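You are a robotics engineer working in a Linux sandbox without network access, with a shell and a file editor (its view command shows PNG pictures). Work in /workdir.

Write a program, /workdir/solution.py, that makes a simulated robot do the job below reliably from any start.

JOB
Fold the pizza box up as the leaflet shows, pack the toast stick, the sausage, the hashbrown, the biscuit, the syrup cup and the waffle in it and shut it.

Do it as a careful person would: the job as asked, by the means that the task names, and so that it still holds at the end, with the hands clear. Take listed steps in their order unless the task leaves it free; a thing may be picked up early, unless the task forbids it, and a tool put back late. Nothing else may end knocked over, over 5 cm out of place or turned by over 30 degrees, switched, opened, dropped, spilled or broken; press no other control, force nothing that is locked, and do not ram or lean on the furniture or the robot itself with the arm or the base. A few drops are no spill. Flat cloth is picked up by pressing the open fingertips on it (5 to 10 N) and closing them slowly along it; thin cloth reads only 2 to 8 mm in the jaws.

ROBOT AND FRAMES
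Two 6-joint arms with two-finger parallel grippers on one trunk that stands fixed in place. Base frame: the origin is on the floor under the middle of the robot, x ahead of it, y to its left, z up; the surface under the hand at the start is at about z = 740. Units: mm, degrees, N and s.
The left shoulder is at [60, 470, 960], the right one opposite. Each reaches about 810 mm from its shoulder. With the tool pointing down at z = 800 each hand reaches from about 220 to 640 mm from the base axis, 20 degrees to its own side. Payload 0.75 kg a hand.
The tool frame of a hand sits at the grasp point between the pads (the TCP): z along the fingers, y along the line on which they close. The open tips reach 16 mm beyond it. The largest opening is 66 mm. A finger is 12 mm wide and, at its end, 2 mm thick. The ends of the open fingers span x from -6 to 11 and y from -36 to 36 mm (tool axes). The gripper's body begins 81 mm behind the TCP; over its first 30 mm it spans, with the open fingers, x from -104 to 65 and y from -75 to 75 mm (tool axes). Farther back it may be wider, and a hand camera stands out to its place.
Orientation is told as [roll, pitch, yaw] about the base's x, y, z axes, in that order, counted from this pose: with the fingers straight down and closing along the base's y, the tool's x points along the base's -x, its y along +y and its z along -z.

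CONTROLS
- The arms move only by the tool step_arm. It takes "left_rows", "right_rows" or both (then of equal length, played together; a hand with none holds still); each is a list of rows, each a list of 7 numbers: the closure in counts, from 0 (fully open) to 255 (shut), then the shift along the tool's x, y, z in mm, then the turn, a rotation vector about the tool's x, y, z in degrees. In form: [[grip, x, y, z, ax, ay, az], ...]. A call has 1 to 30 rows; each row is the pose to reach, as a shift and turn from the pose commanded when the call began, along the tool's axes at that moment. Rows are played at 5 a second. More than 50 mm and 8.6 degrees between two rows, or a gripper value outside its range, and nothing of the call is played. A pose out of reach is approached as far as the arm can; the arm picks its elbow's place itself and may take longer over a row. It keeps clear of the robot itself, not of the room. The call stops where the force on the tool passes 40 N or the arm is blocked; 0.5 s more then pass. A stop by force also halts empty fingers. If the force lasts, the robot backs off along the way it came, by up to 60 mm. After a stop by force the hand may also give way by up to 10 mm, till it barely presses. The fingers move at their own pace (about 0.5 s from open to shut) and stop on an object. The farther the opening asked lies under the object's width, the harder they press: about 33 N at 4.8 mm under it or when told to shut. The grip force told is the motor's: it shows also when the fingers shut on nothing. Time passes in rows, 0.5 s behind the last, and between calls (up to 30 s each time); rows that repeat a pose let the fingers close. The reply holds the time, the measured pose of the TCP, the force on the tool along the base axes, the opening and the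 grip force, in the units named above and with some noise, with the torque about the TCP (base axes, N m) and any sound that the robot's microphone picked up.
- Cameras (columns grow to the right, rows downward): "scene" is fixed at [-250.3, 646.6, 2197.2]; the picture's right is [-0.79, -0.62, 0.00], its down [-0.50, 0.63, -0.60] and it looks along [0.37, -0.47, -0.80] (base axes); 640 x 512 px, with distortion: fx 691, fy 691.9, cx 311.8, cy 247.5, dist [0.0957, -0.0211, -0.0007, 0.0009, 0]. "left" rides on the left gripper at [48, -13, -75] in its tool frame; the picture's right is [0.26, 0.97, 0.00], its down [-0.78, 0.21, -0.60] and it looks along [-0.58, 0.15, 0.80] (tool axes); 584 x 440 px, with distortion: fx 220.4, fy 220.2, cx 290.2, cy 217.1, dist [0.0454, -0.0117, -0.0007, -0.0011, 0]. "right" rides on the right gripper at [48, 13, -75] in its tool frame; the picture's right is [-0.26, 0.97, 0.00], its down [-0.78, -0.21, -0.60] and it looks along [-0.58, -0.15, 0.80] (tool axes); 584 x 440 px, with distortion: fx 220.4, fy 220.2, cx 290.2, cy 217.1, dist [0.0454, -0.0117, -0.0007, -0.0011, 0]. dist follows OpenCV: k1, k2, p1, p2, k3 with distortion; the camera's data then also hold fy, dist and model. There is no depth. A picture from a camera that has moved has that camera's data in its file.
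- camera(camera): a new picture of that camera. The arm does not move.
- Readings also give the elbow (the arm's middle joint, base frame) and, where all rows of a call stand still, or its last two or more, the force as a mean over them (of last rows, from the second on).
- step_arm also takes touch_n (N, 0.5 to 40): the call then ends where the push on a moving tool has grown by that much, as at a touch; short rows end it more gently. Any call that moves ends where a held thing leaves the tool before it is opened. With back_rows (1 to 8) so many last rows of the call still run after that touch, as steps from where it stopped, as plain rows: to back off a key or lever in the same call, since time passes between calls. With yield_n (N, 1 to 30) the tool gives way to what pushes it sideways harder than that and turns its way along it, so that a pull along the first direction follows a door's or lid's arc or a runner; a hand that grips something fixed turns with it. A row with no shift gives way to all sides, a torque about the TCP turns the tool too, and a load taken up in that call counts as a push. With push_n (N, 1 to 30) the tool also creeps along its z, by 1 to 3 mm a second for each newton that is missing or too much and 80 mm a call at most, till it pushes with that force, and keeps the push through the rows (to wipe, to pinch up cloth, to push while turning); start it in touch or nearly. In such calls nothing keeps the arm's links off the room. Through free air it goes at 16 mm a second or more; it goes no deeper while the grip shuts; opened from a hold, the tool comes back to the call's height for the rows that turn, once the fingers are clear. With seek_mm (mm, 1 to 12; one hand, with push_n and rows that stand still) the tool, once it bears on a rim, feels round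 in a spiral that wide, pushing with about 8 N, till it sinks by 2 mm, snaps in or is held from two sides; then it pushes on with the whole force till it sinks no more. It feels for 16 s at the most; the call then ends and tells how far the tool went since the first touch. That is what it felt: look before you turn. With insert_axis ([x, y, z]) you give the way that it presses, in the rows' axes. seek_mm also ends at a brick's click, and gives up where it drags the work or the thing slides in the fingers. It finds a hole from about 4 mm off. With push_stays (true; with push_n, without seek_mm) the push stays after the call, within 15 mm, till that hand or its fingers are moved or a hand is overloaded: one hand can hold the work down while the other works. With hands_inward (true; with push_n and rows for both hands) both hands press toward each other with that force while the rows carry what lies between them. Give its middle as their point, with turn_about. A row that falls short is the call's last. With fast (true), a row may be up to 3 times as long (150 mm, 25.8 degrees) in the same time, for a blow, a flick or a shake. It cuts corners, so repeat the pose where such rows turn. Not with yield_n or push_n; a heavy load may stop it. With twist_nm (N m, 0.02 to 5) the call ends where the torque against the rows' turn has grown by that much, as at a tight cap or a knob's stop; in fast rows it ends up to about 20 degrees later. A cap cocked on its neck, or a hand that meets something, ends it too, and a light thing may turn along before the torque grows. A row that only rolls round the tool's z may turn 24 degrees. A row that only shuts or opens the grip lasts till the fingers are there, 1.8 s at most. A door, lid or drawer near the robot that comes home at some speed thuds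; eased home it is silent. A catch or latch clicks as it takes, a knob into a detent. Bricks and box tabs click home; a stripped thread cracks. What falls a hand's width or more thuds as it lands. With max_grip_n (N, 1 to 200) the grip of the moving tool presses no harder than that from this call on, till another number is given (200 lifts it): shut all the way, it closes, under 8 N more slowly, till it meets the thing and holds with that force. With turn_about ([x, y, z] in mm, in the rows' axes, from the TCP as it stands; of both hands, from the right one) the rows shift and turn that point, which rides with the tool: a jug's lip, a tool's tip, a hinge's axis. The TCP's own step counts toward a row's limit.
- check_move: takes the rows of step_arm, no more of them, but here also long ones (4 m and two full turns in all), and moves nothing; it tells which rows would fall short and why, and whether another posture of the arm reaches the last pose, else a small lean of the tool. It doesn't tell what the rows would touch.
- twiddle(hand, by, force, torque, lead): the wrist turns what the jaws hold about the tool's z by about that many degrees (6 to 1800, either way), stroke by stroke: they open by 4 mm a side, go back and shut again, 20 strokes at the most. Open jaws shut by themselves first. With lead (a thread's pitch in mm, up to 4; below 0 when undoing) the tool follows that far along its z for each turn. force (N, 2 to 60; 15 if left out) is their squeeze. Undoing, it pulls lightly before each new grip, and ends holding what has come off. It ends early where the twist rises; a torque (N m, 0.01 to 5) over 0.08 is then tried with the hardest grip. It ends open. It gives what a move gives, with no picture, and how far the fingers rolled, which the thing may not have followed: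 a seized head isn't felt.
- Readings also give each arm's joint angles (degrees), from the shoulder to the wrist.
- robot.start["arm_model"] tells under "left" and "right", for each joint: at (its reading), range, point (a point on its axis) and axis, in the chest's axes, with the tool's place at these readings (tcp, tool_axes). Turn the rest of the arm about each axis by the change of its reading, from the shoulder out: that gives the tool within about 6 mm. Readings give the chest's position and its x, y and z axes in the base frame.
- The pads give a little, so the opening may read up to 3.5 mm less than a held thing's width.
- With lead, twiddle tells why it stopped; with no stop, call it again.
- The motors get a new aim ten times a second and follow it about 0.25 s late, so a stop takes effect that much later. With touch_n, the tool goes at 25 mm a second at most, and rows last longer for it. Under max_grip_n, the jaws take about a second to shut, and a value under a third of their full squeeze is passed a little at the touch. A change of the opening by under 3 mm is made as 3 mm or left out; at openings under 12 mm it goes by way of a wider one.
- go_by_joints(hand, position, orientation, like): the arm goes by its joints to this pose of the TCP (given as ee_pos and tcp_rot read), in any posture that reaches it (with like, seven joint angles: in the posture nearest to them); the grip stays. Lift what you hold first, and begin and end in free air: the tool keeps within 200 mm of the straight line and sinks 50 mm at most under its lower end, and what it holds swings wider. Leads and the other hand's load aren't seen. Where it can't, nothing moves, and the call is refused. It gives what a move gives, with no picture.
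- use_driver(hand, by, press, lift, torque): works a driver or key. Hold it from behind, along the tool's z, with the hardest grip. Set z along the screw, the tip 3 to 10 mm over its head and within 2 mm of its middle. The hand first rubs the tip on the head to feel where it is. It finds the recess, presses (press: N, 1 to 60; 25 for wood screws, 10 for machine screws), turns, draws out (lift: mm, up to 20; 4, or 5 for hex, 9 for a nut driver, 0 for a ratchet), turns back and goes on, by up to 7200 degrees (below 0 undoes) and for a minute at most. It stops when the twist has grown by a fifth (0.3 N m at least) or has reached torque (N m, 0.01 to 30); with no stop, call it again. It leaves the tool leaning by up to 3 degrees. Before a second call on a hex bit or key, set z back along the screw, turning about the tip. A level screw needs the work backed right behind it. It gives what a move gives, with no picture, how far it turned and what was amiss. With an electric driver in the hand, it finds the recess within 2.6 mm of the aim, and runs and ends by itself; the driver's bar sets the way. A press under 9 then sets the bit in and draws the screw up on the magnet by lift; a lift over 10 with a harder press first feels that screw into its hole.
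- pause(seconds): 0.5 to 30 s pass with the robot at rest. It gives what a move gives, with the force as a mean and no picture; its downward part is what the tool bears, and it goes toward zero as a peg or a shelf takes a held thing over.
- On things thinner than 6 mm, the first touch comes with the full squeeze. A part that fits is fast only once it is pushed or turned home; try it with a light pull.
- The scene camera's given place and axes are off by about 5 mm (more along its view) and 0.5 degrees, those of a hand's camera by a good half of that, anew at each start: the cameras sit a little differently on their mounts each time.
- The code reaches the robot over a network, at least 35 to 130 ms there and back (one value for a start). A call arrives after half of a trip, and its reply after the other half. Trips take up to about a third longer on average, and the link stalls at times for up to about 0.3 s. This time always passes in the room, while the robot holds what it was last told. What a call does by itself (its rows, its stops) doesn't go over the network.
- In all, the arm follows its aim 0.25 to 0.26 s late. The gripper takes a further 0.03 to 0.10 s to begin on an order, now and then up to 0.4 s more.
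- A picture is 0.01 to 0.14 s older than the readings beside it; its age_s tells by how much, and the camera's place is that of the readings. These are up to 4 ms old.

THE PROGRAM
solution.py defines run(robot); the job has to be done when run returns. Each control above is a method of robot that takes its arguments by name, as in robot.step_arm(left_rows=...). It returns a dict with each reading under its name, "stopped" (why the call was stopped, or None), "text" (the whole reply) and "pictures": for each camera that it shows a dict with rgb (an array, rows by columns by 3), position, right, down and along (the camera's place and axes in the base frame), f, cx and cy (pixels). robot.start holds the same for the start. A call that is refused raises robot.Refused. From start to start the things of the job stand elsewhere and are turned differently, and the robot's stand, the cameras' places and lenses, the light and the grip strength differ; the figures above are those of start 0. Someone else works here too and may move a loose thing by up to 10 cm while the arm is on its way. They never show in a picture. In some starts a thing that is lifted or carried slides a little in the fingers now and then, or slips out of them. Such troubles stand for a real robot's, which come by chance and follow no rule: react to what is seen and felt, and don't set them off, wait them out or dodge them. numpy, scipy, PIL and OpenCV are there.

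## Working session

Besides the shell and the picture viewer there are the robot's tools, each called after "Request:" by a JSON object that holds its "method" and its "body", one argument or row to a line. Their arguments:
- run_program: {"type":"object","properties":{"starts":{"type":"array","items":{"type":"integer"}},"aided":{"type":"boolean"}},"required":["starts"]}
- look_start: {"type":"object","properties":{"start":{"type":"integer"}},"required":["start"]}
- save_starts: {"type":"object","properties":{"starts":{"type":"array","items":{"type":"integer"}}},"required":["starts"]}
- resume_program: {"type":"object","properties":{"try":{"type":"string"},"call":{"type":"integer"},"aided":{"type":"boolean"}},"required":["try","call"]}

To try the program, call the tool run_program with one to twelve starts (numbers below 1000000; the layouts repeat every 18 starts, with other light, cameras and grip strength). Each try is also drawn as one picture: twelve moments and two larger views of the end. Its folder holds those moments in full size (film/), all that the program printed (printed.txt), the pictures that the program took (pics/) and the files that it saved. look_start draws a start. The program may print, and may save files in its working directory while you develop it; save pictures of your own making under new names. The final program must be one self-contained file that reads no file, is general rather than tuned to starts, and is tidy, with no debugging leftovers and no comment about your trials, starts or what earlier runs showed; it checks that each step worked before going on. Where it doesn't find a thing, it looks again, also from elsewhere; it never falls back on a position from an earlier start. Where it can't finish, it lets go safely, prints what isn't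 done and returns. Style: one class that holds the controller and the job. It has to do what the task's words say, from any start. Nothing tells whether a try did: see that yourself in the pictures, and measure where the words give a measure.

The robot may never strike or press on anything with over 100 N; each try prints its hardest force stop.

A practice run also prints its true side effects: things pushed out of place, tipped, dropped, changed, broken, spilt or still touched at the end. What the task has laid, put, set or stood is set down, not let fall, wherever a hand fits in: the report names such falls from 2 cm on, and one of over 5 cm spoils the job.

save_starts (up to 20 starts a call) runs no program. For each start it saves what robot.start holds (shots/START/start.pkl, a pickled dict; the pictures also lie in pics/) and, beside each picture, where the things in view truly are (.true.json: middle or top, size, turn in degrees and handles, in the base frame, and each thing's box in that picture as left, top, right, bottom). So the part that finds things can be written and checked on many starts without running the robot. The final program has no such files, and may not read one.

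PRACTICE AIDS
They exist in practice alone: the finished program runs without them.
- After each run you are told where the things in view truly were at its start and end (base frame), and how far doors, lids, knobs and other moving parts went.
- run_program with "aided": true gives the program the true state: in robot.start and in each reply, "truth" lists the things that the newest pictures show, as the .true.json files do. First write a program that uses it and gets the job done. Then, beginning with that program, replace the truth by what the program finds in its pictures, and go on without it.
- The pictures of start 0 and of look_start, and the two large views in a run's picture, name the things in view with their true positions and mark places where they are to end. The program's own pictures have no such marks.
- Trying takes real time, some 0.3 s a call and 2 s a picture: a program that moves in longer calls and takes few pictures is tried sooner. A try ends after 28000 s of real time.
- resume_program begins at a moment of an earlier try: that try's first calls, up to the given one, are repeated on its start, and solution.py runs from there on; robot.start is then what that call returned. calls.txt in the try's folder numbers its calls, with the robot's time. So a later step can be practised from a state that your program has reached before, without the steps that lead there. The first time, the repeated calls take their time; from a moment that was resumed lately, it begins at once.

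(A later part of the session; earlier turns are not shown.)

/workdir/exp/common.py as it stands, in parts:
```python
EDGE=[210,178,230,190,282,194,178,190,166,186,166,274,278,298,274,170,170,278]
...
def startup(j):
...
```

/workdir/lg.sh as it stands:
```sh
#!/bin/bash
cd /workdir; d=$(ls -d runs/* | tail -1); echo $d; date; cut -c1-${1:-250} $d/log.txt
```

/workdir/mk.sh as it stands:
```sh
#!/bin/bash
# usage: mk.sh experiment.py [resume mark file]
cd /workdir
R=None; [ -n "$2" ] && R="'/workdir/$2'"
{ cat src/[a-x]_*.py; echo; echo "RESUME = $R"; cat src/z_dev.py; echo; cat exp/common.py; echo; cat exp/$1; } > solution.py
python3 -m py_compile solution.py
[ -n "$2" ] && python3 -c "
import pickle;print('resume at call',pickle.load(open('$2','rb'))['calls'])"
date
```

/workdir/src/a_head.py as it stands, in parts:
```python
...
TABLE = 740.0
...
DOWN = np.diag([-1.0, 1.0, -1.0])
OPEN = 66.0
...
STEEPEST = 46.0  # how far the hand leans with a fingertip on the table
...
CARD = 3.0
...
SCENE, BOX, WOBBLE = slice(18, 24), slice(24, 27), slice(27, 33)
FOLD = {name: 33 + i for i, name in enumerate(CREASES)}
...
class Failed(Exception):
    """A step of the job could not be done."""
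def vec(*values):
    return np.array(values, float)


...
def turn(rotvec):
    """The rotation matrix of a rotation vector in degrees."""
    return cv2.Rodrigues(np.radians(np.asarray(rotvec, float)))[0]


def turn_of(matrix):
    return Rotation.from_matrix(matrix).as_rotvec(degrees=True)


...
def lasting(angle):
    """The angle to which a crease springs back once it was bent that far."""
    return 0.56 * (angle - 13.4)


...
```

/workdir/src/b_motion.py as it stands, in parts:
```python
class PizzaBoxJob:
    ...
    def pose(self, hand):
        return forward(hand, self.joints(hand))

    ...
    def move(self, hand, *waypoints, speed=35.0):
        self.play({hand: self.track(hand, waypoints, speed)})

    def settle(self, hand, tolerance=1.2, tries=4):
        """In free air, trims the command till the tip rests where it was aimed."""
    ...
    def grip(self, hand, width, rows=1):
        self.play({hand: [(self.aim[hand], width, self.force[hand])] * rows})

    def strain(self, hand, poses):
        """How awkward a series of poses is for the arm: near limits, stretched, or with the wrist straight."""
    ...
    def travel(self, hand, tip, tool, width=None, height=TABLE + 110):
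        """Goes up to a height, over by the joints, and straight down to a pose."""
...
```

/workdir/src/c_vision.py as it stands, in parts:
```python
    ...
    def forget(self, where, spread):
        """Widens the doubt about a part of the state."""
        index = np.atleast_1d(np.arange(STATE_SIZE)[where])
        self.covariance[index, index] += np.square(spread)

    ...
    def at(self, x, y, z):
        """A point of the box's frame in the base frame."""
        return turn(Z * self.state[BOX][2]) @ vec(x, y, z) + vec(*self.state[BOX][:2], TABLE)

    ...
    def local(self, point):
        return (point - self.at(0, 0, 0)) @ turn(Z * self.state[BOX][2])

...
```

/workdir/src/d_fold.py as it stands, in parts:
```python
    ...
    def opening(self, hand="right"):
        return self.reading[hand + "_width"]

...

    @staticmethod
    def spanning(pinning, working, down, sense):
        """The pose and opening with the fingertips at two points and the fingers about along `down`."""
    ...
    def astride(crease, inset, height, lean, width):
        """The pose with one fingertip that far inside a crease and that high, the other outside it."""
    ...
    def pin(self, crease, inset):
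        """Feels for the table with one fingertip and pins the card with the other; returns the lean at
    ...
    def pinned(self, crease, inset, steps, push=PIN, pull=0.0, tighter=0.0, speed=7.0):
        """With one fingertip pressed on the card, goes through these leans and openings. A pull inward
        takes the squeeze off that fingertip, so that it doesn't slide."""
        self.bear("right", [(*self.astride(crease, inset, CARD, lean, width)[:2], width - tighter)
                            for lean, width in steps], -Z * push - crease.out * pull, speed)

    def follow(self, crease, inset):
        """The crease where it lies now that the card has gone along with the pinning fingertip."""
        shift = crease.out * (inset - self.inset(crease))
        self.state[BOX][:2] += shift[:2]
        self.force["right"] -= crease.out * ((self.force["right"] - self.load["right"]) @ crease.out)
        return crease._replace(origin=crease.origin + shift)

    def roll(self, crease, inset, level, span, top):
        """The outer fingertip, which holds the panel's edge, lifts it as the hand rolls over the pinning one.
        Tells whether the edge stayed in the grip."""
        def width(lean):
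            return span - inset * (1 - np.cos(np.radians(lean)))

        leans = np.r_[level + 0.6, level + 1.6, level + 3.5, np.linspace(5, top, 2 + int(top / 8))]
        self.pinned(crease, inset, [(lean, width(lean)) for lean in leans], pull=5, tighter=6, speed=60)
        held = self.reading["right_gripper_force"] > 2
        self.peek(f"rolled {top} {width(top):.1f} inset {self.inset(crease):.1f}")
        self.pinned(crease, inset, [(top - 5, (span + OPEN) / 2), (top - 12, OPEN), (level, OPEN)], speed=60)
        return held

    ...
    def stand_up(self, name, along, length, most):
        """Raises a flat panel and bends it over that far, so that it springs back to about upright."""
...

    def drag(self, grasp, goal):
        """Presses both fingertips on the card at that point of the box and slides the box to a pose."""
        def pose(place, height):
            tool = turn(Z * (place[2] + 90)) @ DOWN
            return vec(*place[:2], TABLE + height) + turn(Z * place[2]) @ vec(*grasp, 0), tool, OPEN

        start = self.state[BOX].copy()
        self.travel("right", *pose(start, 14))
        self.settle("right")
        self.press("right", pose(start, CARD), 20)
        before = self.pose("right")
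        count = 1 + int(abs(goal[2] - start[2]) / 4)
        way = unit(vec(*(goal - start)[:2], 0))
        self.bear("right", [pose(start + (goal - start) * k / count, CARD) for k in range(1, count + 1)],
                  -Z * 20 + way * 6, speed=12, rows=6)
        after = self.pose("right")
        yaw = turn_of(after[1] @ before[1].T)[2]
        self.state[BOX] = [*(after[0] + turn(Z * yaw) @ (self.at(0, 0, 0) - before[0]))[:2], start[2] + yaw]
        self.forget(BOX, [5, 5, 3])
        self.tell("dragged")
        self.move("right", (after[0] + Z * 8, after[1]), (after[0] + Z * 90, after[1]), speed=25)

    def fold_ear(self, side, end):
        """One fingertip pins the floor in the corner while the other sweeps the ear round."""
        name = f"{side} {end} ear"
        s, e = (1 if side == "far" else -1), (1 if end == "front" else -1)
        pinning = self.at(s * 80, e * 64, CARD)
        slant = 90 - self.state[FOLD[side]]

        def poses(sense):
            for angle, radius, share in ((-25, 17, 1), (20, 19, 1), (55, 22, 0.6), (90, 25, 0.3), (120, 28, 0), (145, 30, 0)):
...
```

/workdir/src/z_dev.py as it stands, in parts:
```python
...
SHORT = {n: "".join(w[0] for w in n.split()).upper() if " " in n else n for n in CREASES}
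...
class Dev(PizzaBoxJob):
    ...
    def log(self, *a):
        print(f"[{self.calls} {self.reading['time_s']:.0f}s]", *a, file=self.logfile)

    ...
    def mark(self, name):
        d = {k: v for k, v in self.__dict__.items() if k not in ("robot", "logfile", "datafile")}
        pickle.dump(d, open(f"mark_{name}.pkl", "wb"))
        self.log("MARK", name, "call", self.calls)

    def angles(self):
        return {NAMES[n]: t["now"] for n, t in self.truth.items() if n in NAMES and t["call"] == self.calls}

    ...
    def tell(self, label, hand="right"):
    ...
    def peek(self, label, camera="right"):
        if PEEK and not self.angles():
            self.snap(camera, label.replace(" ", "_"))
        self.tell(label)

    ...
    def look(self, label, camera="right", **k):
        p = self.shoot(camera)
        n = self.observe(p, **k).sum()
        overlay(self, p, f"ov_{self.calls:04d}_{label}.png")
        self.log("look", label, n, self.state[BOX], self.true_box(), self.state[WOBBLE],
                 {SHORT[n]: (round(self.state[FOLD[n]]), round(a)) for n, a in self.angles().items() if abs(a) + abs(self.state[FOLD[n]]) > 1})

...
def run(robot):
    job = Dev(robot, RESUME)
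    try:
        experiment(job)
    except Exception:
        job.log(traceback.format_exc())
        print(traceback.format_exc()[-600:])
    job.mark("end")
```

Request:
{"method": "run_program", "body": {
  "starts": [1,12,15],
  "aided": true
}}

```text
start 1: the program ran to its end; ended at 62 s after 38 calls; force stops 1, the hardest at 40 N; side effects: go box is still touched; picture: runs/025_start1/film.png
truly, at the start (base frame, mm): pizza box middle [410.0, -128.0, 741.0], turned 153.0 degrees; toast stick middle [383.0, 187.0, 762.0], turned 5.0 degrees; pizza box inside top [410.0, -129.0, 743.0], turned 153.0 degrees; sausage middle [370.0, 247.0, 762.0], turned 0.0 degrees; hashbrown middle [331.0, 325.0, 760.0], turned 91.0 degrees; biscuit middle [421.0, 329.0, 764.0], turned 3.0 degrees; syrup cup middle [326.0, 420.0, 763.0], turned 3.0 degrees; waffle middle [416.0, 416.0, 760.0], turned 6.0 degrees; pizza box right front ear middle [360.0, 42.0, 741.0], turned to -0.0 degrees (shut 90.0, open 0.0); pizza box right side middle [301.0, -71.0, 741.0], turned to 0.0 degrees (shut 90.0, open 0.0); pizza box front wall middle [469.0, -14.0, 741.0], turned to -0.0 degrees (shut 90.0, open 0.0); pizza box wall top middle [483.0, 13.0, 741.0], turned to -0.0 degrees (shut 90.0, open 0.0); serving board middle [377.0, 302.0, 746.0], turned 3.0 degrees; pizza box right back ear middle [243.0, -185.0, 741.0], turned to 0.0 degrees (shut 90.0, open 0.0); pizza box inner wall middle [496.0, 39.0, 741.0], turned to 0.0 degrees (shut 90.0, open 0.0); pizza box back wall middle [351.0, -242.0, 741.0], turned to -0.0 degrees (shut 90.0, open 0.0)
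truly, at the end (base frame, mm): pizza box middle [396.0, -269.0, 741.0], turned 157.0 degrees; toast stick middle [383.0, 187.0, 762.0], turned 5.0 degrees; sausage middle [370.0, 247.0, 762.0], turned 0.0 degrees; hashbrown middle [331.0, 325.0, 760.0], turned 91.0 degrees; biscuit middle [421.0, 329.0, 764.0], turned 3.0 degrees; syrup cup middle [326.0, 420.0, 763.0], turned 3.0 degrees; waffle middle [416.0, 416.0, 760.0], turned 6.0 degrees; pizza box left side middle [510.0, -318.0, 742.0], turned to 0.2 degrees (shut 90.0, open 0.0); pizza box left front ear middle [560.0, -201.0, 742.0], turned to 0.2 degrees (shut 90.0, open 0.0); pizza box left back ear middle [459.0, -435.0, 742.0], turned to 0.5 degrees (shut 90.0, open 0.0); pizza box front wall middle [447.0, -151.0, 742.0], turned to 0.2 degrees (shut 90.0, open 0.0); pizza box back wall middle [346.0, -387.0, 742.0], turned to 0.0 degrees (shut 90.0, open 0.0); pizza box wall top middle [459.0, -124.0, 742.0], turned to -0.1 degrees (shut 90.0, open 0.0); pizza box inner wall middle [470.0, -97.0, 742.0], turned to -0.0 degrees (shut 90.0, open 0.0); pizza box right side middle [283.0, -221.0, 742.0], turned to 0.4 degrees (shut 90.0, open 0.0); pizza box right front ear middle [334.0, -104.0, 742.0], turned to 0.2 degrees (shut 90.0, open 0.0)
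truly, parts that move: pizza box right front ear turns from 90 (shut) to 0 (open) degrees: -0 at the start, -0 to 0.2 on the way, 0.2 at the end; pizza box right side turns from 90 (shut) to 0 (open) degrees: 0 at the start, 0 to 0.4 on the way, 0.4 at the end; pizza box front wall turns from 90 (shut) to 0 (open) degrees: -0 at the start, -0 to 0.2 on the way, 0.2 at the end; pizza box wall top turns from 90 (shut) to 0 (open) degrees: -0 at the start, -0.1 to -0 on the way, -0.1 at the end; pizza box right back ear turns from 90 (shut) to 0 (open) degrees: 0 at the start, 0 to 0.3 on the way, 0.3 at the end; pizza box inner wall turns from 90 (shut) to 0 (open) degrees: 0 at the start, 0 to 0 on the way, -0 at the end; pizza box back wall turns from 90 (shut) to 0 (open) degrees: -0 at the start, -0 to 0.1 on the way, 0 at the end; pizza box lid flap turns from 90 (shut) to 0 (open) degrees: 0 at the start, 0 to 0 on the way, 0 at the end
({hand: [(q, width, self.force[hand]) for q, width, _ in track[k:k + rows]]})
    ~~~~~~~~~^^^^^^^^^^^^^^^^^^^^^^^^^^^^^^^^^^^^^^^^^^^^^^^^^^^^^^^^^^^^^^^^^^^^^^^^^^^^^
  File "solution.py", line 315, in play
    rows = batch[self.send(batch):] + rows
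                 ~~~~~~~~~^^^^^^^
  File "solution.py", line 336, in send
    raise Failed("the arm stopped short: " + (stop or "out of reach"))
<run_path>.Failed: the arm stopped short: stopped in row 2 (right hand): the force on the tool passed its limit at 40 N (the readings are from after the stop); the commanded pose is now the measured one

start 12: the program ran to its end; ended at 64 s after 37 calls; force stops 0; side effects: go box is still touched; picture: runs/025_start12/film.png
truly, at the start (base frame, mm): pizza box middle [543.0, -251.0, 741.0], turned -175.0 degrees; toast stick middle [453.0, 91.0, 762.0], turned -35.0 degrees; pizza box inside top [543.0, -253.0, 743.0], turned -175.0 degrees; sausage middle [481.0, 145.0, 762.0], turned -40.0 degrees; hashbrown middle [501.0, 230.0, 760.0], turned 51.0 degrees; biscuit middle [573.0, 176.0, 764.0], turned -37.0 degrees; syrup cup middle [558.0, 306.0, 763.0], turned -37.0 degrees; waffle middle [625.0, 246.0, 760.0], turned -34.0 degrees; pizza box right front ear middle [410.0, -134.0, 741.0], turned to -0.0 degrees (shut 90.0, open 0.0); serving board middle [522.0, 183.0, 746.0], turned -37.0 degrees; pizza box inner wall middle [528.0, -64.0, 741.0], turned to -0.0 degrees (shut 90.0, open 0.0); pizza box wall top middle [531.0, -94.0, 741.0], turned to -0.0 degrees (shut 90.0, open 0.0); pizza box front wall middle [533.0, -123.0, 741.0], turned to -0.0 degrees (shut 90.0, open 0.0); pizza box right side middle [420.0, -261.0, 741.0], turned to 0.0 degrees (shut 90.0, open 0.0); pizza box left front ear middle [656.0, -114.0, 741.0], turned to -0.0 degrees (shut 90.0, open 0.0); pizza box right back ear middle [431.0, -388.0, 741.0], turned to 0.0 degrees (shut 90.0, open 0.0)
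truly, at the end (base frame, mm): pizza box middle [443.0, -300.0, 741.0], turned -174.0 degrees; toast stick middle [453.0, 91.0, 762.0], turned -35.0 degrees; pizza box inside top [443.0, -302.0, 743.0], turned -174.0 degrees; sausage middle [481.0, 145.0, 762.0], turned -40.0 degrees; hashbrown middle [501.0, 230.0, 760.0], turned 51.0 degrees; biscuit middle [573.0, 176.0, 764.0], turned -37.0 degrees; syrup cup middle [558.0, 306.0, 763.0], turned -37.0 degrees; waffle middle [625.0, 246.0, 760.0], turned -34.0 degrees; pizza box left side middle [562.0, -288.0, 755.0], turned to 29.5 degrees (shut 90.0, open 0.0); pizza box left back ear middle [575.0, -415.0, 755.0], turned to 0.2 degrees (shut 90.0, open 0.0); pizza box left front ear middle [549.0, -161.0, 755.0], turned to 0.2 degrees (shut 90.0, open 0.0); pizza box back wall middle [456.0, -428.0, 742.0], turned to 0.1 degrees (shut 90.0, open 0.0); pizza box front wall middle [430.0, -173.0, 742.0], turned to 0.1 degrees (shut 90.0, open 0.0); pizza box wall top middle [427.0, -143.0, 742.0], turned to -0.1 degrees (shut 90.0, open 0.0); pizza box inner wall middle [424.0, -114.0, 742.0], turned to -0.0 degrees (shut 90.0, open 0.0); pizza box left lid wing middle [581.0, -542.0, 742.0], turned to 0.1 degrees (shut 90.0, open 0.0)
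truly, parts that move: pizza box right front ear turns from 90 (shut) to 0 (open) degrees: -0 at the start, -0 to -0 on the way, -0 at the end; pizza box inner wall turns from 90 (shut) to 0 (open) degrees: -0 at the start, -0 to -0 on the way, -0 at the end; pizza box wall top turns from 90 (shut) to 0 (open) degrees: -0 at the start, -0.1 to -0 on the way, -0.1 at the end; pizza box front wall turns from 90 (shut) to 0 (open) degrees: -0 at the start, -0 to 0.2 on the way, 0.1 at the end; pizza box right side turns from 90 (shut) to 0 (open) degrees: 0 at the start, 0 to 0.4 on the way, 0.4 at the end; pizza box left front ear turns from 90 (shut) to 0 (open) degrees: -0 at the start, -0 to 0.3 on the way, 0.2 at the end; pizza box right back ear turns from 90 (shut) to 0 (open) degrees: 0 at the start, 0 to 0.3 on the way, 0.3 at the end; pizza box right lid wing turns from 90 (shut) to 0 (open) degrees: 0 at the start, 0 to 0 on the way, 0 at the end
Traceback (most recent call last):
  File "solution.py", line 972, in run
    experiment(job)
    ~~~~~~~~~~^^^^^
  File "solution.py", line 1004, in experiment
    j.stand_up("far", -20, 53.2, 150)
    ~~~~~~~~~~^^^^^^^^^^^^^^^^^^^^^^^
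  File "solution.py", line 790, in stand_up
    crease = self.raise_panel(name, along, length)
  File "solution.py", line 734, in raise_panel
    raise Failed("the panel's edge isn't between the fingers")
<run_path>.Failed: the panel's edge isn't between the fingers

start 15: the program ran to its end; ended at 43 s after 27 calls; force stops 0; side effects: go box is still touched; go box left side is still touched; picture: runs/025_start15/film.png
truly, at the start (base frame, mm): pizza box middle [427.0, -373.0, 741.0], turned 152.0 degrees; toast stick middle [511.0, -33.0, 762.0], turned 67.0 degrees; pizza box inside top [426.0, -375.0, 743.0], turned 152.0 degrees; sausage middle [452.0, -17.0, 762.0], turned 62.0 degrees; hashbrown middle [365.0, -16.0, 760.0], turned 153.0 degrees; biscuit middle [402.0, 66.0, 764.0], turned 65.0 degrees; syrup cup middle [278.0, 24.0, 763.0], turned 65.0 degrees; waffle middle [323.0, 102.0, 760.0], turned 68.0 degrees; serving board middle [406.0, 15.0, 746.0], turned 65.0 degrees; pizza box right side middle [318.0, -316.0, 741.0], turned to 0.0 degrees (shut 90.0, open 0.0); pizza box right front ear middle [378.0, -203.0, 741.0], turned to -0.0 degrees (shut 90.0, open 0.0); pizza box front wall middle [487.0, -260.0, 741.0], turned to -0.0 degrees (shut 90.0, open 0.0); pizza box wall top middle [501.0, -234.0, 741.0], turned to -0.0 degrees (shut 90.0, open 0.0); pizza box right back ear middle [259.0, -428.0, 741.0], turned to 0.0 degrees (shut 90.0, open 0.0); pizza box inner wall middle [515.0, -208.0, 741.0], turned to 0.0 degrees (shut 90.0, open 0.0); pizza box back wall middle [367.0, -487.0, 741.0], turned to -0.0 degrees (shut 90.0, open 0.0)
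truly, at the end (base frame, mm): pizza box middle [401.0, -370.0, 741.0], turned 154.0 degrees; toast stick middle [511.0, -33.0, 762.0], turned 67.0 degrees; sausage middle [452.0, -17.0, 762.0], turned 62.0 degrees; hashbrown middle [365.0, -16.0, 760.0], turned 153.0 degrees; biscuit middle [402.0, 66.0, 764.0], turned 65.0 degrees; syrup cup middle [278.0, 24.0, 763.0], turned 65.0 degrees; waffle middle [323.0, 102.0, 760.0], turned 68.0 degrees; pizza box left side middle [511.0, -425.0, 741.0], turned to 0.0 degrees (shut 90.0, open 0.0); pizza box left front ear middle [567.0, -310.0, 742.0], turned to 0.1 degrees (shut 90.0, open 0.0); pizza box front wall middle [457.0, -255.0, 742.0], turned to 0.1 degrees (shut 90.0, open 0.0); pizza box left back ear middle [455.0, -539.0, 742.0], turned to 0.1 degrees (shut 90.0, open 0.0); pizza box wall top middle [470.0, -228.0, 742.0], turned to -0.0 degrees (shut 90.0, open 0.0); pizza box back wall middle [344.0, -486.0, 741.0], turned to 0.0 degrees (shut 90.0, open 0.0); pizza box inner wall middle [483.0, -202.0, 742.0], turned to -0.0 degrees (shut 90.0, open 0.0); pizza box right side middle [290.0, -316.0, 742.0], turned to 0.3 degrees (shut 90.0, open 0.0); pizza box right front ear middle [346.0, -202.0, 742.0], turned to -0.0 degrees (shut 90.0, open 0.0)
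truly, parts that move: pizza box right side turns from 90 (shut) to 0 (open) degrees: 0 at the start, 0 to 0.3 on the way, 0.3 at the end; pizza box right front ear turns from 90 (shut) to 0 (open) degrees: -0 at the start, -0 to -0 on the way, -0 at the end; pizza box front wall turns from 90 (shut) to 0 (open) degrees: -0 at the start, -0 to 0.2 on the way, 0.1 at the end; pizza box wall top turns from 90 (shut) to 0 (open) degrees: -0 at the start, -0 to -0 on the way, -0 at the end; pizza box right back ear turns from 90 (shut) to 0 (open) degrees: 0 at the start, 0 to 0.2 on the way, 0.2 at the end; pizza box inner wall turns from 90 (shut) to 0 (open) degrees: 0 at the start, 0 to 0 on the way, -0 at the end; pizza box back wall turns from 90 (shut) to 0 (open) degrees: -0 at the start, -0 to 0.1 on the way, 0 at the end; pizza box lid flap turns from 90 (shut) to 0 (open) degrees: 0 at the start, 0 to 0 on the way, 0 at the end
Traceback (most recent call last):
  File "solution.py", line 972, in run
    experiment(job)
    ~~~~~~~~~~^^^^^
  File "solution.py", line 1004, in experiment
    j.stand_up("far", -20, 53.2, 150)
    ~~~~~~~~~~^^^^^^^^^^^^^^^^^^^^^^^
  File "solution.py", line 790, in stand_up
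    crease = self.raise_panel(name, along, length)
  File "solution.py", line 734, in raise_panel
    raise Failed("the panel's edge isn't between the fingers")
<run_path>.Failed: the panel's edge isn't between the fingers
```

```bash
cd /workdir; for d in $(ls -d runs/* | tail -3); do echo $d; stat -c '%y' $d/log.txt $d/shot0004.pkl; cut -c1-230 $d/log.txt; done
```

```text
runs/025_start1
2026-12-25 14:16:33.278182240 +0000
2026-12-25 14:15:32.323694640 +0000
[4 6s] blank 0.8975501 304 [ 417.  -137.8  -26.8] [ 410. -128.  -27.]
[15 26s] obs 72 [-0.   0.4  0.2 -1.8  0.1 -2.2] [ 410.3 -133.   -27. ] [ 410. -128.  -27.] [ 0.1 -0.  -0.1  0.   0.   0. ]
[15 26s] obs 190 [ 0.   0.1  0.2 -1.3  0.7 -2.2] [ 407.1 -130.7  -27.1] [ 410. -128.  -27.] [-0.2 -0.3  0.1 -0.1  0.  -0. ]
[15 26s] obs 94 [-0.   0.2  0.2 -1.   1.  -2.3] [ 405.6 -130.9  -27.1] [ 410. -128.  -27.] [-0.1 -0.3  0.1 -0.1  0.  -0. ]
[15 26s] obs 129 [ 0.  -0.   0.4 -0.9  0.9 -2.3] [ 405.2 -130.3  -27.1] [ 410. -128.  -27.] [-0.3 -0.   0.6  0.1  0.  -0.1]
[15 26s] obs 207 [ 0.3 -0.3  0.7 -0.9  0.9 -2. ] [ 403.8 -129.5  -27.3] [ 410. -128.  -27.] [-0.7 -0.9  0.6 -0.3 -0.   0. ]
[15 26s] {'left': array([0., 0., 0.]), 'right': array([ 3.2, -0.3, -2.2])}
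[15 26s] MARK cal call 15
[25 44s] dragged tip [ -1.8 -53.1   2.5] err [-6.6  7.4 -0.5] w 66.0 gf 0.0 F [ 0.5  6.5 15.8] box (399, -268, 741, -23, 0) 
[27 46s] look dragged 5 [ 367.7 -290.1    2.3] [ 398. -269.  -23.] [ 0.  0.  0.  0.  0. -0.] {}
[27 46s] MARK dragged call 27
[27 46s] crease far -1 -10
[29 49s] look hover 1 [ 367.7 -290.2    2.3] [ 398. -269.  -23.] [-0.  0.  0.  0.  0. -0.] {}
[34 56s] table 3.11 card 0.42 tip [120.  -19.6   3.6] err [-0.7  0.4 -0.3] w 66.0 gf 0.1 F [-1.5 -0.5 10.1] box (398, -269, 741, -23, 0) 
[35 57s] pinch 62.7 at -0 inset 7.9 tip [117.5 -19.4   3. ] err [-0.9  0.6 -0.9] w 57.8 gf 2.5 F [ 1.8 -0.7 20.2] box (398, -269, 741, -23, 0) 
[36 60s] rolled 25 56.9 inset 9.4 tip [109.9 -19.2  14.1] err [-2.8  0.8 -2.6] w 50.2 gf 0.1 F [ 4.9  1.8 17.1] box (397, -269, 741, -23, 0) 
[37 61s] NOTE ['stops so far: 1, the hardest at 40 N', 'stopped in row 2 (right hand): the force on the tool passed its limit at 40 N (the readings are from after the stop); the commanded pose is now the measured one']
[38 62s] NOTE ['stops so far: 1, the hardest at 40 N']
[38 62s] Traceback (most recent call last):
  File "solution.py", line 972, in run
    experiment(job)
    ~~~~~~~~~~^^^^^
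  File "solution.py", line 1004, in experiment
    j.stand_up("far", -20, 53.2, 150)
    ~~~~~~~~~~^^^^^^^^^^^^^^^^^^^^^^^
  File "solution.py", line 790, in stand_up
    crease = self.raise_panel(name, along, length)
  File "solution.py", line 738, in raise_panel
    held = self.roll(crease, inset, level, self.opening(), top)
  File "solution.py", line 713, in roll
    self.pinned(crease, inset, [(top - 5, (span + OPEN) / 2), (top - 12, OPEN), (level, OPEN)], speed=60)
    ~~~~~~~~~~~^^^^^^^^^^^^^^^^^^^^^^^^^^^^^^^^^^^^^^^^^^^^^^^^^^^^^^^^^^^^^^^^^^^^^^^^^^^^^^^^^^^^^^^^^^
  File "solution.py", line 693, in pinned
    self.bear("right", [(*self.astride(crease, inset, CARD, lean, width)[:2], width - tighter)
    ~~~~~~~~~^^^^^^^^^^^^^^^^^^^^^^^^^^^^^^^^^^^^^^^^^^^^^^^^^^^^^^^^^^^^^^^^^^^^^^^^^^^^^^^^^
                        for lean, width in steps], -Z * push - crease.out * pull, speed)
                        ^^^^^^^^^^^^^^^^^^^^^^^^^^^^^^^^^^^^^^^^^^^^^^^^^^^^^^^^^^^^^^^^
  File "solution.py", line 425, in bear
    self.play({hand: [(q, width, self.force[hand]) for q, width, _ in track[k:k + rows]]})
    ~~~~~~~~~^^^^^^^^^^^^^^^^^^^^^^^^^^^^^^^^^^^^^^^^^^^^^^^^^^^^^^^^^^^^^^^^^^^^^^^^^^^^^
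  File "solution.py", line 315, in play
    rows = batch[self.send(batch):] + rows
                 ~~~~~~~~~^^^^^^^
  File "solution.py", line 336, in send
    raise Failed("the arm stopped short: " + (stop or "out of reach"))
<run_path>.Failed: the arm stopped short: stopped in row 2 (right hand): the force on the tool passed its limit at 40 N (the readings are from after the stop); the commanded pose is now the measured one

[38 62s] MARK end call 38
runs/025_start12
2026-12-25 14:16:35.609756781 +0000
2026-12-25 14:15:33.503330895 +0000
[4 6s] blank 0.91317296 358 [ 545.  -241.2    4.2] [ 543. -251.    5.]
[15 26s] obs 90 [0.3 0.2 0.1 0.6 0.7 0.7] [ 544.3 -246.2    4.1] [ 543. -251.    5.] [ 0.  0. -0. -0.  0. -0.]
[15 26s] obs 181 [0.  0.1 0.1 0.4 1.4 0.7] [ 538.  -249.4    4.3] [ 543. -251.    5.] [ 0.7 -0.2  0.2  0.1 -0.1  0. ]
[15 26s] obs 135 [0.1 0.1 0.1 0.3 1.3 0.7] [ 538.4 -249.8    4.3] [ 543. -251.    5.] [-0.  -0.   0.1 -0.  -0.1 -0. ]
[15 26s] obs 180 [-0.   0.   0.   0.6  1.4  0.4] [ 538.2 -249.2    4.3] [ 543. -251.    5.] [-0.1 -0.2  0.7  0.1  0.   0. ]
[15 26s] obs 180 [-0.   0.   0.   0.6  1.5  0.4] [ 537.8 -248.6    4.3] [ 543. -251.    5.] [ 0.8 -0.6  0.7 -0.  -0.1  0.1]
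[15 26s] {'left': array([0., 0., 0.]), 'right': array([-0.9,  2. ,  4.7])}
[15 26s] MARK cal call 15
[21 38s] dragged tip [ -3.2 -51.7   2.4] err [-3.5  3.1 -0.6] w 66.0 gf 0.1 F [ 2.2  3.2 17.7] box (457, -297, 741, 6, 0) 
[23 40s] look dragged 143 [ 449.  -294.     5.5] [ 456. -298.    6.] [-0.  -0.   0.5  0.1 -0.  -0. ] {}
[23 40s] MARK dragged call 23
[23 40s] crease far -1 -10
[25 43s] look hover 89 [ 448.3 -294.4    5.6] [ 456. -298.    6.] [ 0.2  0.1  0.1  0.   0.  -0.1] {}
[29 49s] table 0.42 card 2.36 tip [119.2 -20.    2.6] err [-1.5 -0.  -1.3] w 65.7 gf 0.1 F [ 0.4  0.1 14.6] box (456, -298, 741, 6, 0) 
[30 50s] pinch 63.4 at -0 inset 9.7 tip [118.7 -20.2   1.3] err [ 0.7 -0.2 -1.6] w 63.9 gf 8.6 F [ 4.3  0.7 19.9] box (456, -298, 741, 6, 0) 
[31 53s] rolled 25 62.9 inset 13.3 tip [111.2 -21.2  15.9] err [-3.6 -1.2 -2.2] w 61.4 gf 7.7 F [ 3.3  0.6 23.3] box (453, -299, 741, 6, 0) far=32
[33 56s] pinch 63.0 at 9 inset 10.3 tip [117.3 -19.5   1.9] err [-0.4  0.5 -1.1] w 62.3 gf 8.8 F [ 3.5  1.4 18.6] box (453, -298, 741, 6, 0) far=11
[34 60s] NOTE ['stopped in row 12 (right hand): the held thing left the tool; the commanded pose is now the measured one']
[35 60s] rolled 46.0 59.2 inset 10.2 tip [104.  -19.8  20.6] err [-2.9  0.2 -5.9] w 49.9 gf 0.1 F [ 0.7 -0.8 20.6] box (444, -300, 741, 6, 0) far=30
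[37 64s] pinch 63.0 at 9 inset 10.4 tip [115.  -17.4   1.4] err [-2.7  2.6 -1.5] w 58.0 gf 0.1 F [ 0.8 -0.2 23. ] box (443, -300, 741, 6, 0) far=30
[37 64s] Traceback (most recent call last):
  File "solution.py", line 972, in run
    experiment(job)
    ~~~~~~~~~~^^^^^
  File "solution.py", line 1004, in experiment
    j.stand_up("far", -20, 53.2, 150)
    ~~~~~~~~~~^^^^^^^^^^^^^^^^^^^^^^^
  File "solution.py", line 790, in stand_up
    crease = self.raise_panel(name, along, length)
  File "solution.py", line 734, in raise_panel
    raise Failed("the panel's edge isn't between the fingers")
<run_path>.Failed: the panel's edge isn't between the fingers

[37 64s] MARK end call 37
runs/025_start15
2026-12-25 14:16:10.406916257 +0000
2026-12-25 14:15:30.952540304 +0000
[4 5s] blank 0.74288386 288 [ 419.8 -369.   -27.5] [ 427. -373.  -28.]
[15 24s] obs 97 [ 0.2 -0.2 -0.  -3.2 -0.4 -0.8] [ 423.  -376.9  -27.5] [ 427. -373.  -28.] [-0.  0.  0. -0.  0.  0.]
[15 24s] obs 186 [ 0.6 -0.2  0.1 -3.1 -0.7 -0.1] [ 426.5 -376.2  -27.7] [ 427. -373.  -28.] [-0.3  0.  -0.3 -0.2  0.  -0. ]
[15 24s] obs 91 [ 1.1 -0.1  0.1 -3.2 -0.5  0.7] [ 428.3 -374.8  -28. ] [ 427. -373.  -28.] [-0.5 -0.1  0.3 -0.  -0.  -0. ]
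[15 24s] obs 138 [ 1.1 -0.2  0.2 -3.2 -0.6  0.6] [ 428.2 -375.   -28. ] [ 427. -373.  -28.] [-0.1 -0.1  0.1 -0.1 -0.1 -0.1]
[15 24s] obs 163 [ 1.1 -0.3  0.3 -3.3 -0.6  0.8] [ 427.8 -374.4  -28. ] [ 427. -373.  -28.] [-0.  -0.7  0.1 -0.1  0.1  0. ]
[15 24s] {'left': array([0., 0., 0.]), 'right': array([-2.2,  0.7, -1.9])}
[15 24s] MARK cal call 15
[19 32s] dragged tip [ -1.3 -51.5   3.6] err [-0.5 -4.8  0.6] w 65.9 gf 0.1 F [ 6.1 -2.1 18.7] box (403, -370, 741, -26, 0) 
[21 34s] look dragged 8 [ 379.4 -376.7   -2.8] [ 401. -370.  -26.] [-0. -0.  0. -0.  0.  0.] {}
[21 34s] MARK dragged call 21
[21 34s] crease far -1 -10
[23 37s] look hover 2 [ 379.8 -376.1   -2.7] [ 401. -370.  -26.] [-0.1 -0.  -0.1 -0.   0.  -0. ] {}
[26 42s] table 5.09 card -0.23 tip [120.2 -19.8   4.8] err [-0.5  0.2  1. ] w 65.9 gf 0.1 F [-1.4  0.5 14.1] box (401, -370, 741, -26, 0) 
[27 43s] pinch 62.5 at -0 inset 8.6 tip [116.1 -19.9   4.9] err [-2.4  0.1  0.7] w 56.4 gf 0.0 F [ 1.8  0.1 19.5] box (401, -370, 741, -26, 0) 
[27 43s] Traceback (most recent call last):
  File "solution.py", line 972, in run
    experiment(job)
    ~~~~~~~~~~^^^^^
  File "solution.py", line 1004, in experiment
    j.stand_up("far", -20, 53.2, 150)
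    ~~~~~~~~~~^^^^^^^^^^^^^^^^^^^^^^^
  File "solution.py", line 790, in stand_up
    crease = self.raise_panel(name, along, length)
  File "solution.py", line 734, in raise_panel
    raise Failed("the panel's edge isn't between the fingers")
<run_path>.Failed: the panel's edge isn't between the fingers

[27 43s] MARK end call 27
```

```bash
cd /workdir; cat >> src/z_dev.py <<'E'


def slow(j, every=1):
    """dev: log every few rows"""
    def send(batch, send=j.send):
        n = send(batch[:every])
        h = next(iter(batch[0]))
        p, r = j.pose(h); w = j.reading[h + "_width"]; t = j.truth["pizza box"]
        j.log("   row", j.local(p - r[:, 1] * w / 2), j.local(p + r[:, 1] * w / 2), "w", w, "cmd %.1f" % batch[n - 1][h][2], "gf", j.reading[h + "_gripper_force"],
              "F", vec(*j.reading[h + "_contact_force"]) @ turn(Z * j.state[BOX][2]), t["centre"], t["tilt"],
              " ".join(f"{SHORT[n]}={a:.0f}" for n, a in j.angles().items() if abs(a) > 0.7))
        return n
    j.send = send
E
sed -i 's/if k not in ("robot", "logfile", "datafile")/if k not in ("robot", "logfile", "datafile", "send")/' src/z_dev.py
cat > exp/e10.py <<'E'
def experiment(j):
    roll = j.roll
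    def r(*a):
        if a[-1] > 30: slow(j)
        out = roll(*a)
        if a[-1] > 30: raise Failed("enough")
        return out
    Dev.roll = lambda self, *a: r(*a)
    j.stand_up("far", -20, 53.2, 150)
E
./mk.sh e10.py runs/025_start12/mark_dragged.pkl
```

```text
resume at call 23
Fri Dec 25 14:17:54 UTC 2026
```

Request:
{"method": "resume_program", "body": {
  "try": "025_start12",
  "call": 23,
  "aided": true
}}

```text
start 12: the program ran to its end; ended at 76 s after 31 calls; force stops 0; side effects: go box is still touched; picture: runs/026_start12/film.png
truly, at the start (base frame, mm): pizza box middle [543.0, -251.0, 741.0], turned -175.0 degrees; toast stick middle [453.0, 91.0, 762.0], turned -35.0 degrees; pizza box inside top [543.0, -253.0, 743.0], turned -175.0 degrees; sausage middle [481.0, 145.0, 762.0], turned -40.0 degrees; hashbrown middle [501.0, 230.0, 760.0], turned 51.0 degrees; biscuit middle [573.0, 176.0, 764.0], turned -37.0 degrees; syrup cup middle [558.0, 306.0, 763.0], turned -37.0 degrees; waffle middle [625.0, 246.0, 760.0], turned -34.0 degrees; pizza box right front ear middle [410.0, -134.0, 741.0], turned to -0.0 degrees (shut 90.0, open 0.0); serving board middle [522.0, 183.0, 746.0], turned -37.0 degrees; pizza box inner wall middle [528.0, -64.0, 741.0], turned to -0.0 degrees (shut 90.0, open 0.0); pizza box wall top middle [531.0, -94.0, 741.0], turned to -0.0 degrees (shut 90.0, open 0.0); pizza box front wall middle [533.0, -123.0, 741.0], turned to -0.0 degrees (shut 90.0, open 0.0); pizza box right side middle [420.0, -261.0, 741.0], turned to 0.0 degrees (shut 90.0, open 0.0); pizza box left front ear middle [656.0, -114.0, 741.0], turned to -0.0 degrees (shut 90.0, open 0.0); pizza box right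 back ear middle [431.0, -388.0, 741.0], turned to 0.0 degrees (shut 90.0, open 0.0)
truly, at the end (base frame, mm): pizza box middle [450.0, -298.0, 741.0], turned -175.0 degrees; toast stick middle [453.0, 91.0, 762.0], turned -35.0 degrees; pizza box inside top [450.0, -300.0, 743.0], turned -175.0 degrees; sausage middle [481.0, 145.0, 762.0], turned -40.0 degrees; hashbrown middle [501.0, 230.0, 760.0], turned 51.0 degrees; biscuit middle [573.0, 176.0, 764.0], turned -37.0 degrees; syrup cup middle [558.0, 306.0, 763.0], turned -37.0 degrees; waffle middle [625.0, 246.0, 760.0], turned -34.0 degrees; pizza box left side middle [569.0, -287.0, 756.0], turned to 32.7 degrees (shut 90.0, open 0.0); pizza box left back ear middle [580.0, -414.0, 756.0], turned to 0.2 degrees (shut 90.0, open 0.0); pizza box left front ear middle [557.0, -160.0, 756.0], turned to 0.2 degrees (shut 90.0, open 0.0); pizza box back wall middle [462.0, -426.0, 742.0], turned to 0.1 degrees (shut 90.0, open 0.0); pizza box front wall middle [438.0, -171.0, 742.0], turned to 0.0 degrees (shut 90.0, open 0.0); pizza box wall top middle [436.0, -141.0, 742.0], turned to -0.0 degrees (shut 90.0, open 0.0); pizza box inner wall middle [433.0, -112.0, 742.0], turned to -0.0 degrees (shut 90.0, open 0.0); pizza box left lid wing middle [586.0, -542.0, 742.0], turned to 0.1 degrees (shut 90.0, open 0.0)
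truly, parts that move: pizza box right front ear turns from 90 (shut) to 0 (open) degrees: -0 at the start, -0 to -0 on the way, -0 at the end; pizza box inner wall turns from 90 (shut) to 0 (open) degrees: -0 at the start, -0 to -0 on the way, -0 at the end; pizza box wall top turns from 90 (shut) to 0 (open) degrees: -0 at the start, -0 to -0 on the way, -0 at the end; pizza box front wall turns from 90 (shut) to 0 (open) degrees: -0 at the start, -0 to 0.2 on the way, 0 at the end; pizza box right side turns from 90 (shut) to 0 (open) degrees: 0 at the start, 0 to 0.4 on the way, 0.4 at the end; pizza box left front ear turns from 90 (shut) to 0 (open) degrees: -0 at the start, -0 to 0.3 on the way, 0.2 at the end; pizza box right back ear turns from 90 (shut) to 0 (open) degrees: 0 at the start, 0 to 0.3 on the way, 0.3 at the end; pizza box right lid wing turns from 90 (shut) to 0 (open) degrees: 0 at the start, 0 to 0 on the way, 0 at the end
^
  File "solution.py", line 1023, in experiment
    j.stand_up("far", -20, 53.2, 150)
    ~~~~~~~~~~^^^^^^^^^^^^^^^^^^^^^^^
  File "solution.py", line 790, in stand_up
    crease = self.raise_panel(name, along, length)
  File "solution.py", line 738, in raise_panel
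    held = self.roll(crease, inset, level, self.opening(), top)
  File "solution.py", line 1022, in <lambda>
    Dev.roll = lambda self, *a: r(*a)
                                ~^^^^
  File "solution.py", line 1020, in r
    if a[-1] > 30: raise Failed("enough")
                   ^^^^^^^^^^^^^^^^^^^^^^
<run_path>.Failed: enough
```

```bash
cd /workdir; ./lg.sh | grep -v '^ ' | head -40
```

```text
runs/026_start12
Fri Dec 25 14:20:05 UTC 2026
[23 40s] crease far -1 -10
[25 43s] look hover 91 [ 448.1 -294.5    5.6] [ 456. -298.    6.] [ 0.2  0.1  0.2  0.   0.  -0. ] {}
[29 49s] table 0.53 card 2.31 tip [119.6 -20.    2.7] err [-1.1  0.  -1.2] w 66.0 gf 0.1 F [ 0.9  0.  12. ] box (456, -298, 741, 6, 0) 
[30 50s] pinch 63.1 at -0 inset 9.8 tip [118.6 -19.9   1.5] err [ 0.5  0.1 -1.4] w 63.9 gf 8.7 F [ 5.1 -0.2 21. ] box (456, -298, 741, 6, 0) 
[31 53s] rolled 25 63.0 inset 12.1 tip [112.2 -20.9  15.9] err [-2.9 -0.9 -2.2] w 61.1 gf 7.1 F [ 0.3  0.3 22.9] box (454, -298, 741, 6, 0) far=32
[33 56s] pinch 62.7 at 9 inset 10.8 tip [117.  -19.7   1.5] err [-1.   0.3 -1.4] w 62.6 gf 7.7 F [ 1.8 -1.3 21.8] box (453, -298, 741, 5, 0) far=11
[34 56s]    row [148.1 -19.2   1.1] [ 85.5 -20.    2.8] w 62.6 cmd 56.6 gf 7.8 F [10.1  1.1 15.7] [453.0, -298.0, 741.0] 0 far=11
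[35 57s]    row [147.7 -19.4   2.2] [ 85.4 -20.1   2.8] w 62.3 cmd 56.6 gf 8.0 F [ 9.8  2.6 16.3] [452.0, -298.0, 741.0] 0 far=12
[36 58s]    row [147.3 -19.5   4.2] [ 85.  -20.1   3.1] w 62.3 cmd 56.6 gf 8.2 F [ 9.4  2.1 16.8] [452.0, -298.0, 741.0] 0 far=14
[37 59s]    row [146.2 -19.7   7.8] [ 84.4 -20.3   2.9] w 62.0 cmd 56.6 gf 6.6 F [ 8.4  2.4 16.6] [452.0, -298.0, 741.0] 0 far=19
[38 60s]    row [144.3 -20.1  14.8] [ 84.  -20.6   3. ] w 61.4 cmd 56.4 gf 7.2 F [ 7.6  0.8 17.4] [452.0, -298.0, 741.0] 0 far=27
[39 61s]    row [141.5 -20.2  21.7] [ 83.9 -20.7   3.2] w 60.5 cmd 56.1 gf 7.3 F [ 7.5  2.9 17.9] [452.0, -298.0, 741.0] 0 far=35
[40 62s]    row [137.7 -20.3  28. ] [ 83.6 -20.9   3.3] w 59.5 cmd 55.6 gf 6.0 F [ 5.2  1.8 19.6] [452.0, -298.0, 741.0] 0 far=43
[41 63s]    row [132.9 -20.2  33.9] [ 83.9 -20.8   3.6] w 57.7 cmd 55.1 gf 5.7 F [ 4.8  1.3 20. ] [452.0, -298.0, 741.0] 0 far=52
[42 65s]    row [128.3 -20.1  38.3] [ 85.2 -20.6   3.8] w 55.2 cmd 54.4 gf 4.2 F [ 3.5 -0.7 16.9] [451.0, -298.0, 741.0] 0 far=59
[43 66s]    row [123.4 -20.2  41. ] [ 85.1 -20.5   2.7] w 54.2 cmd 53.6 gf 23.7 F [ 0.3  0.5 25.9] [450.0, -298.0, 741.0] 0 far=64
[44 67s]    row [122.9 -20.2  41.1] [ 85.2 -20.5   2.6] w 53.9 cmd 53.6 gf 22.5 F [-0.2 -0.7 28.6] [450.0, -298.0, 741.0] 0 far=65
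[45 68s]    row [123.1 -20.1  41.2] [ 85.3 -20.5   2.8] w 53.9 cmd 53.6 gf 22.9 F [-2.5 -0.5 23. ] [450.0, -298.0, 741.0] 0 far=65
[45 68s] rolled 46.0 59.6 inset 11.2 tip [104.2 -20.3  22. ] err [-3.1 -0.3 -4.7] w 53.9 gf 22.9 F [-2.5 -0.5 23. ] box (450, -298, 741, 5, 0) far=65
[46 69s]    row [131.8 -19.9  43.8] [ 85.2 -20.4   3.8] w 61.4 cmd 64.3 gf 0.0 F [-2.8 -1.5 19.9] [450.0, -298.0, 741.0] 0 far=33
[47 70s]    row [138.3 -18.9  38.4] [ 85.7 -20.    3.3] w 63.2 cmd 66.0 gf 0.1 F [-3.7 -1.5 25.9] [450.0, -298.0, 741.0] 0 far=33
[48 71s]    row [142.4 -19.   31.7] [ 85.9 -20.1   3.5] w 63.2 cmd 66.0 gf 0.1 F [-1.7 -1.3 24.9] [450.0, -298.0, 741.0] 0 far=33
[49 72s]    row [145.2 -18.4  24.5] [ 85.8 -19.6   3. ] w 63.2 cmd 66.0 gf 0.1 F [ 2.6 -0.3 22.4] [450.0, -298.0, 741.0] 0 far=33
[50 73s]    row [148.5 -18.4  17.1] [ 86.2 -19.5   2.9] w 63.9 cmd 66.0 gf 0.1 F [ 2.1  0.1 23.9] [450.0, -298.0, 741.0] 0 far=33
[51 74s]    row [150.2 -18.4   8.6] [ 86.3 -19.2   2.6] w 64.2 cmd 66.0 gf 0.1 F [ 2.4 -0.2 24. ] [450.0, -298.0, 741.0] 0 far=33
[52 75s]    row [151.1 -18.4   0. ] [ 86.4 -19.1   2.4] w 64.8 cmd 66.0 gf 0.0 F [ 3.1 -0.3 24.1] [450.0, -298.0, 741.0] 0 far=33
[53 76s]    row [151.1 -18.4   0. ] [ 86.4 -19.1   2.4] w 64.8 cmd 66.0 gf 0.2 F [ 3.3  1.7 24.1] [450.0, -298.0, 741.0] 0 far=33
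[54 76s]    row [150.9 -18.4   0.3] [ 86.2 -19.1   2.6] w 64.8 cmd 66.0 gf 0.1 F [ 3.9  1.2 19.5] [450.0, -298.0, 741.0] 0 far=33
[54 76s] Traceback (most recent call last):
<run_path>.Failed: enough

[54 76s] MARK end call 54
```

```bash
cd /workdir; python3 - <<'E'
s=open('src/d_fold.py').read()
a=s.index('    def roll(self'); b=s.index('    @staticmethod\n    def reaching')
new1='''    def roll(self, crease, inset, level, length, angle, top):
        """The outer fingertip, which holds the edge of the panel at that angle, lifts it as the hand rolls
        over the pinning one. Returns the angle reached, or None after a slip."""
        def ahead(lean):
            return np.radians(angle) + np.arcsin(inset / length * np.sin(np.radians(lean)))

        def span(lean):
            return length * np.cos(ahead(lean)) + inset * np.cos(np.radians(lean))

        leans = np.r_[level + 0.6, level + 1.6, level + 3.5] if angle < 4 else []
        slack = self.opening() - span(0)
        self.pinned(crease, inset, [(lean, span(lean) + slack) for lean in np.r_[leans, np.linspace(5, top, 2 + int(top / 8))]],
                    pull=5, tighter=10, speed=60)
        held = self.reading["right_gripper_force"] > 2
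        self.peek(f"rolled {top} {span(top) + slack:.1f} inset {self.inset(crease):.1f}")
        self.pinned(crease, inset, [(top - 5, (self.opening() + OPEN) / 2), (top - 12, OPEN), (level, OPEN)], speed=60)
        return top + np.degrees(ahead(top)) if held else None

    def raise_panel(self, name, along, length):
        """Rolls a panel up by its edge till the jaws can shut on it, and leans it over."""
        def reach(angle):
            return length * np.cos(np.radians(angle)) + CARD / 2 * np.sin(np.radians(angle))

        angle = max(self.state[FOLD[name]], 0)
        inset = min(OPEN - reach(angle) - 4, 10)
        crease = self.crease(name, along)
        self.move("right", self.astride(crease, inset, 12, -5, OPEN), speed=15)
        self.settle("right")
        level = self.pin(crease, inset)
        inset = self.inset(crease)
        for _ in range(6):
            span = inset + reach(angle)
            self.squeeze = 9.0 if angle < 33 else 14.0
            self.pinned(crease, inset, [(level, span)], pull=5, tighter=12, speed=60)
            self.tell(f"pinch {span:.1f} at {angle:.0f} inset {self.inset(crease):.1f}")
            if self.opening() < span - 9:
                if angle < 4:
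                    raise Failed("the panel's edge isn't between the fingers")
                break
            angle = max(angle, lasting(self.roll(crease, inset, level, length, angle, 25 if angle < 4 else STEEPEST) or 23))
            crease = self.follow(crease, inset)
        else:
            raise Failed("the panel doesn't rise")
        self.squeeze = 16.0
        self.pinned(crease, inset, [(level, self.opening()), (level, inset + 3)], pull=5, tighter=5, speed=4)
        self.tell(f"closed inset {self.inset(crease):.1f}")
        self.squeeze = 200.0
        self.pinned(crease, inset, [(level, CARD)], 8, tighter=3)
        self.tell(f"shut inset {self.inset(crease):.1f}")
        crease = self.follow(crease, CARD / 2)
        self.pinned(crease, CARD / 2, [(STEEPEST - 1, CARD)], 10, tighter=3)
        self.peek("leant")
        self.pinned(crease, CARD / 2, [(25, 9), (0, 25), (-1, 40)], 12)
        crease = self.follow(crease, CARD / 2)
        self.move("right", self.astride(crease, 3, 9, -1, 40), speed=6)
        self.state[FOLD[name]] = lasting(90 + STEEPEST - 1)
        self.peek("raised")
        return crease

'''
c=s.index('    def drag(self'); d=s.index('    def fold_ear')
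new2='''    def shift(self, side, goal):
        """Takes a side wall between the fingers and slides the box to a pose."""
        s = 1 if side == "far" else -1
        start, goal = self.state[BOX].copy(), vec(*goal)

        def pose(place, height, sense, width):
            axes = turn(Z * place[2])
            return vec(*place[:2], TABLE + height) + axes @ vec(s * 99, -30, 0), axes @ turn(Z * 90 * sense) @ DOWN, width

        sense = min((1, -1), key=lambda sense: self.strain("right", [pose(p, 28, sense, 0) for p in (start, goal)]))
        self.travel("right", *pose(start, 28, sense, 44))
        self.squeeze = 200.0
        self.grip("right", 0, rows=2)
        if not 0.8 < self.opening() < 5:
            raise Failed("the side wall isn't between the fingers")
        before = self.pose("right")
        self.tell("wall held")
        count = 1 + int(abs(goal[2] - start[2]) / 4)
        self.move("right", *[pose(start + (goal - start) * k / count, 29, sense, 0) for k in range(1, count + 1)], speed=16)
        after = self.pose("right")
        yaw = turn_of(after[1] @ before[1].T)[2]
        self.state[BOX] = [*(after[0] + turn(Z * yaw) @ (self.at(0, 0, 0) - before[0]))[:2], start[2] + yaw]
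        self.forget(BOX, [4, 4, 1.5])
        self.tell("shifted")
        self.grip("right", 44, rows=2)
        self.move("right", pose(goal, 110, sense, 44), speed=30)

'''
s=s[:a]+new1+s[b:c]+new2+s[d:]
open('src/d_fold.py','w').write(s)
s=open('exp/common.py').read()
s=s[:s.index('    j.drag(')]
s+='''
def sides(j):
    first, second = ("far", "near") if j.state[BOX][0] < 420 else ("near", "far")
    j.stand_up(first, -20, 53.2, 150)
    j.mark("first")
    j.shift(first, (max(EDGE[j.layout] + 172, 390), min(j.state[BOX][1], -310), 0))
    j.look("shifted")
    j.mark("shifted")
    j.stand_up(second, -20, 53.2, 150)
    j.mark("sides")
'''
open('exp/common.py','w').write(s)
E
cat > exp/e9.py <<'E'
def experiment(j):
    startup(j)
    sides(j)
    j.fold_ear("near", "front")
    j.look("ear")
E
cat > lgs.sh <<'E'
#!/bin/bash
# logs of the newest run (all starts); $1 = grep pattern, $2 = width
cd /workdir; n=$(ls runs | tail -1 | cut -c1-3); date
for d in runs/${n}_*; do echo "== $d"; grep -v '^ ' $d/log.txt | grep -E "${1:-.}" | sed -E 's/ +/ /g; s/\[ /[/g' | cut -c1-${2:-200}; done
E
chmod +x lgs.sh; sed -i 's/        print(traceback.format_exc()\[-600:\])/        print(traceback.format_exc()[-120:])/' src/z_dev.py; ./mk.sh e9.py
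```

```text
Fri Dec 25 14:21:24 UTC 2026
```

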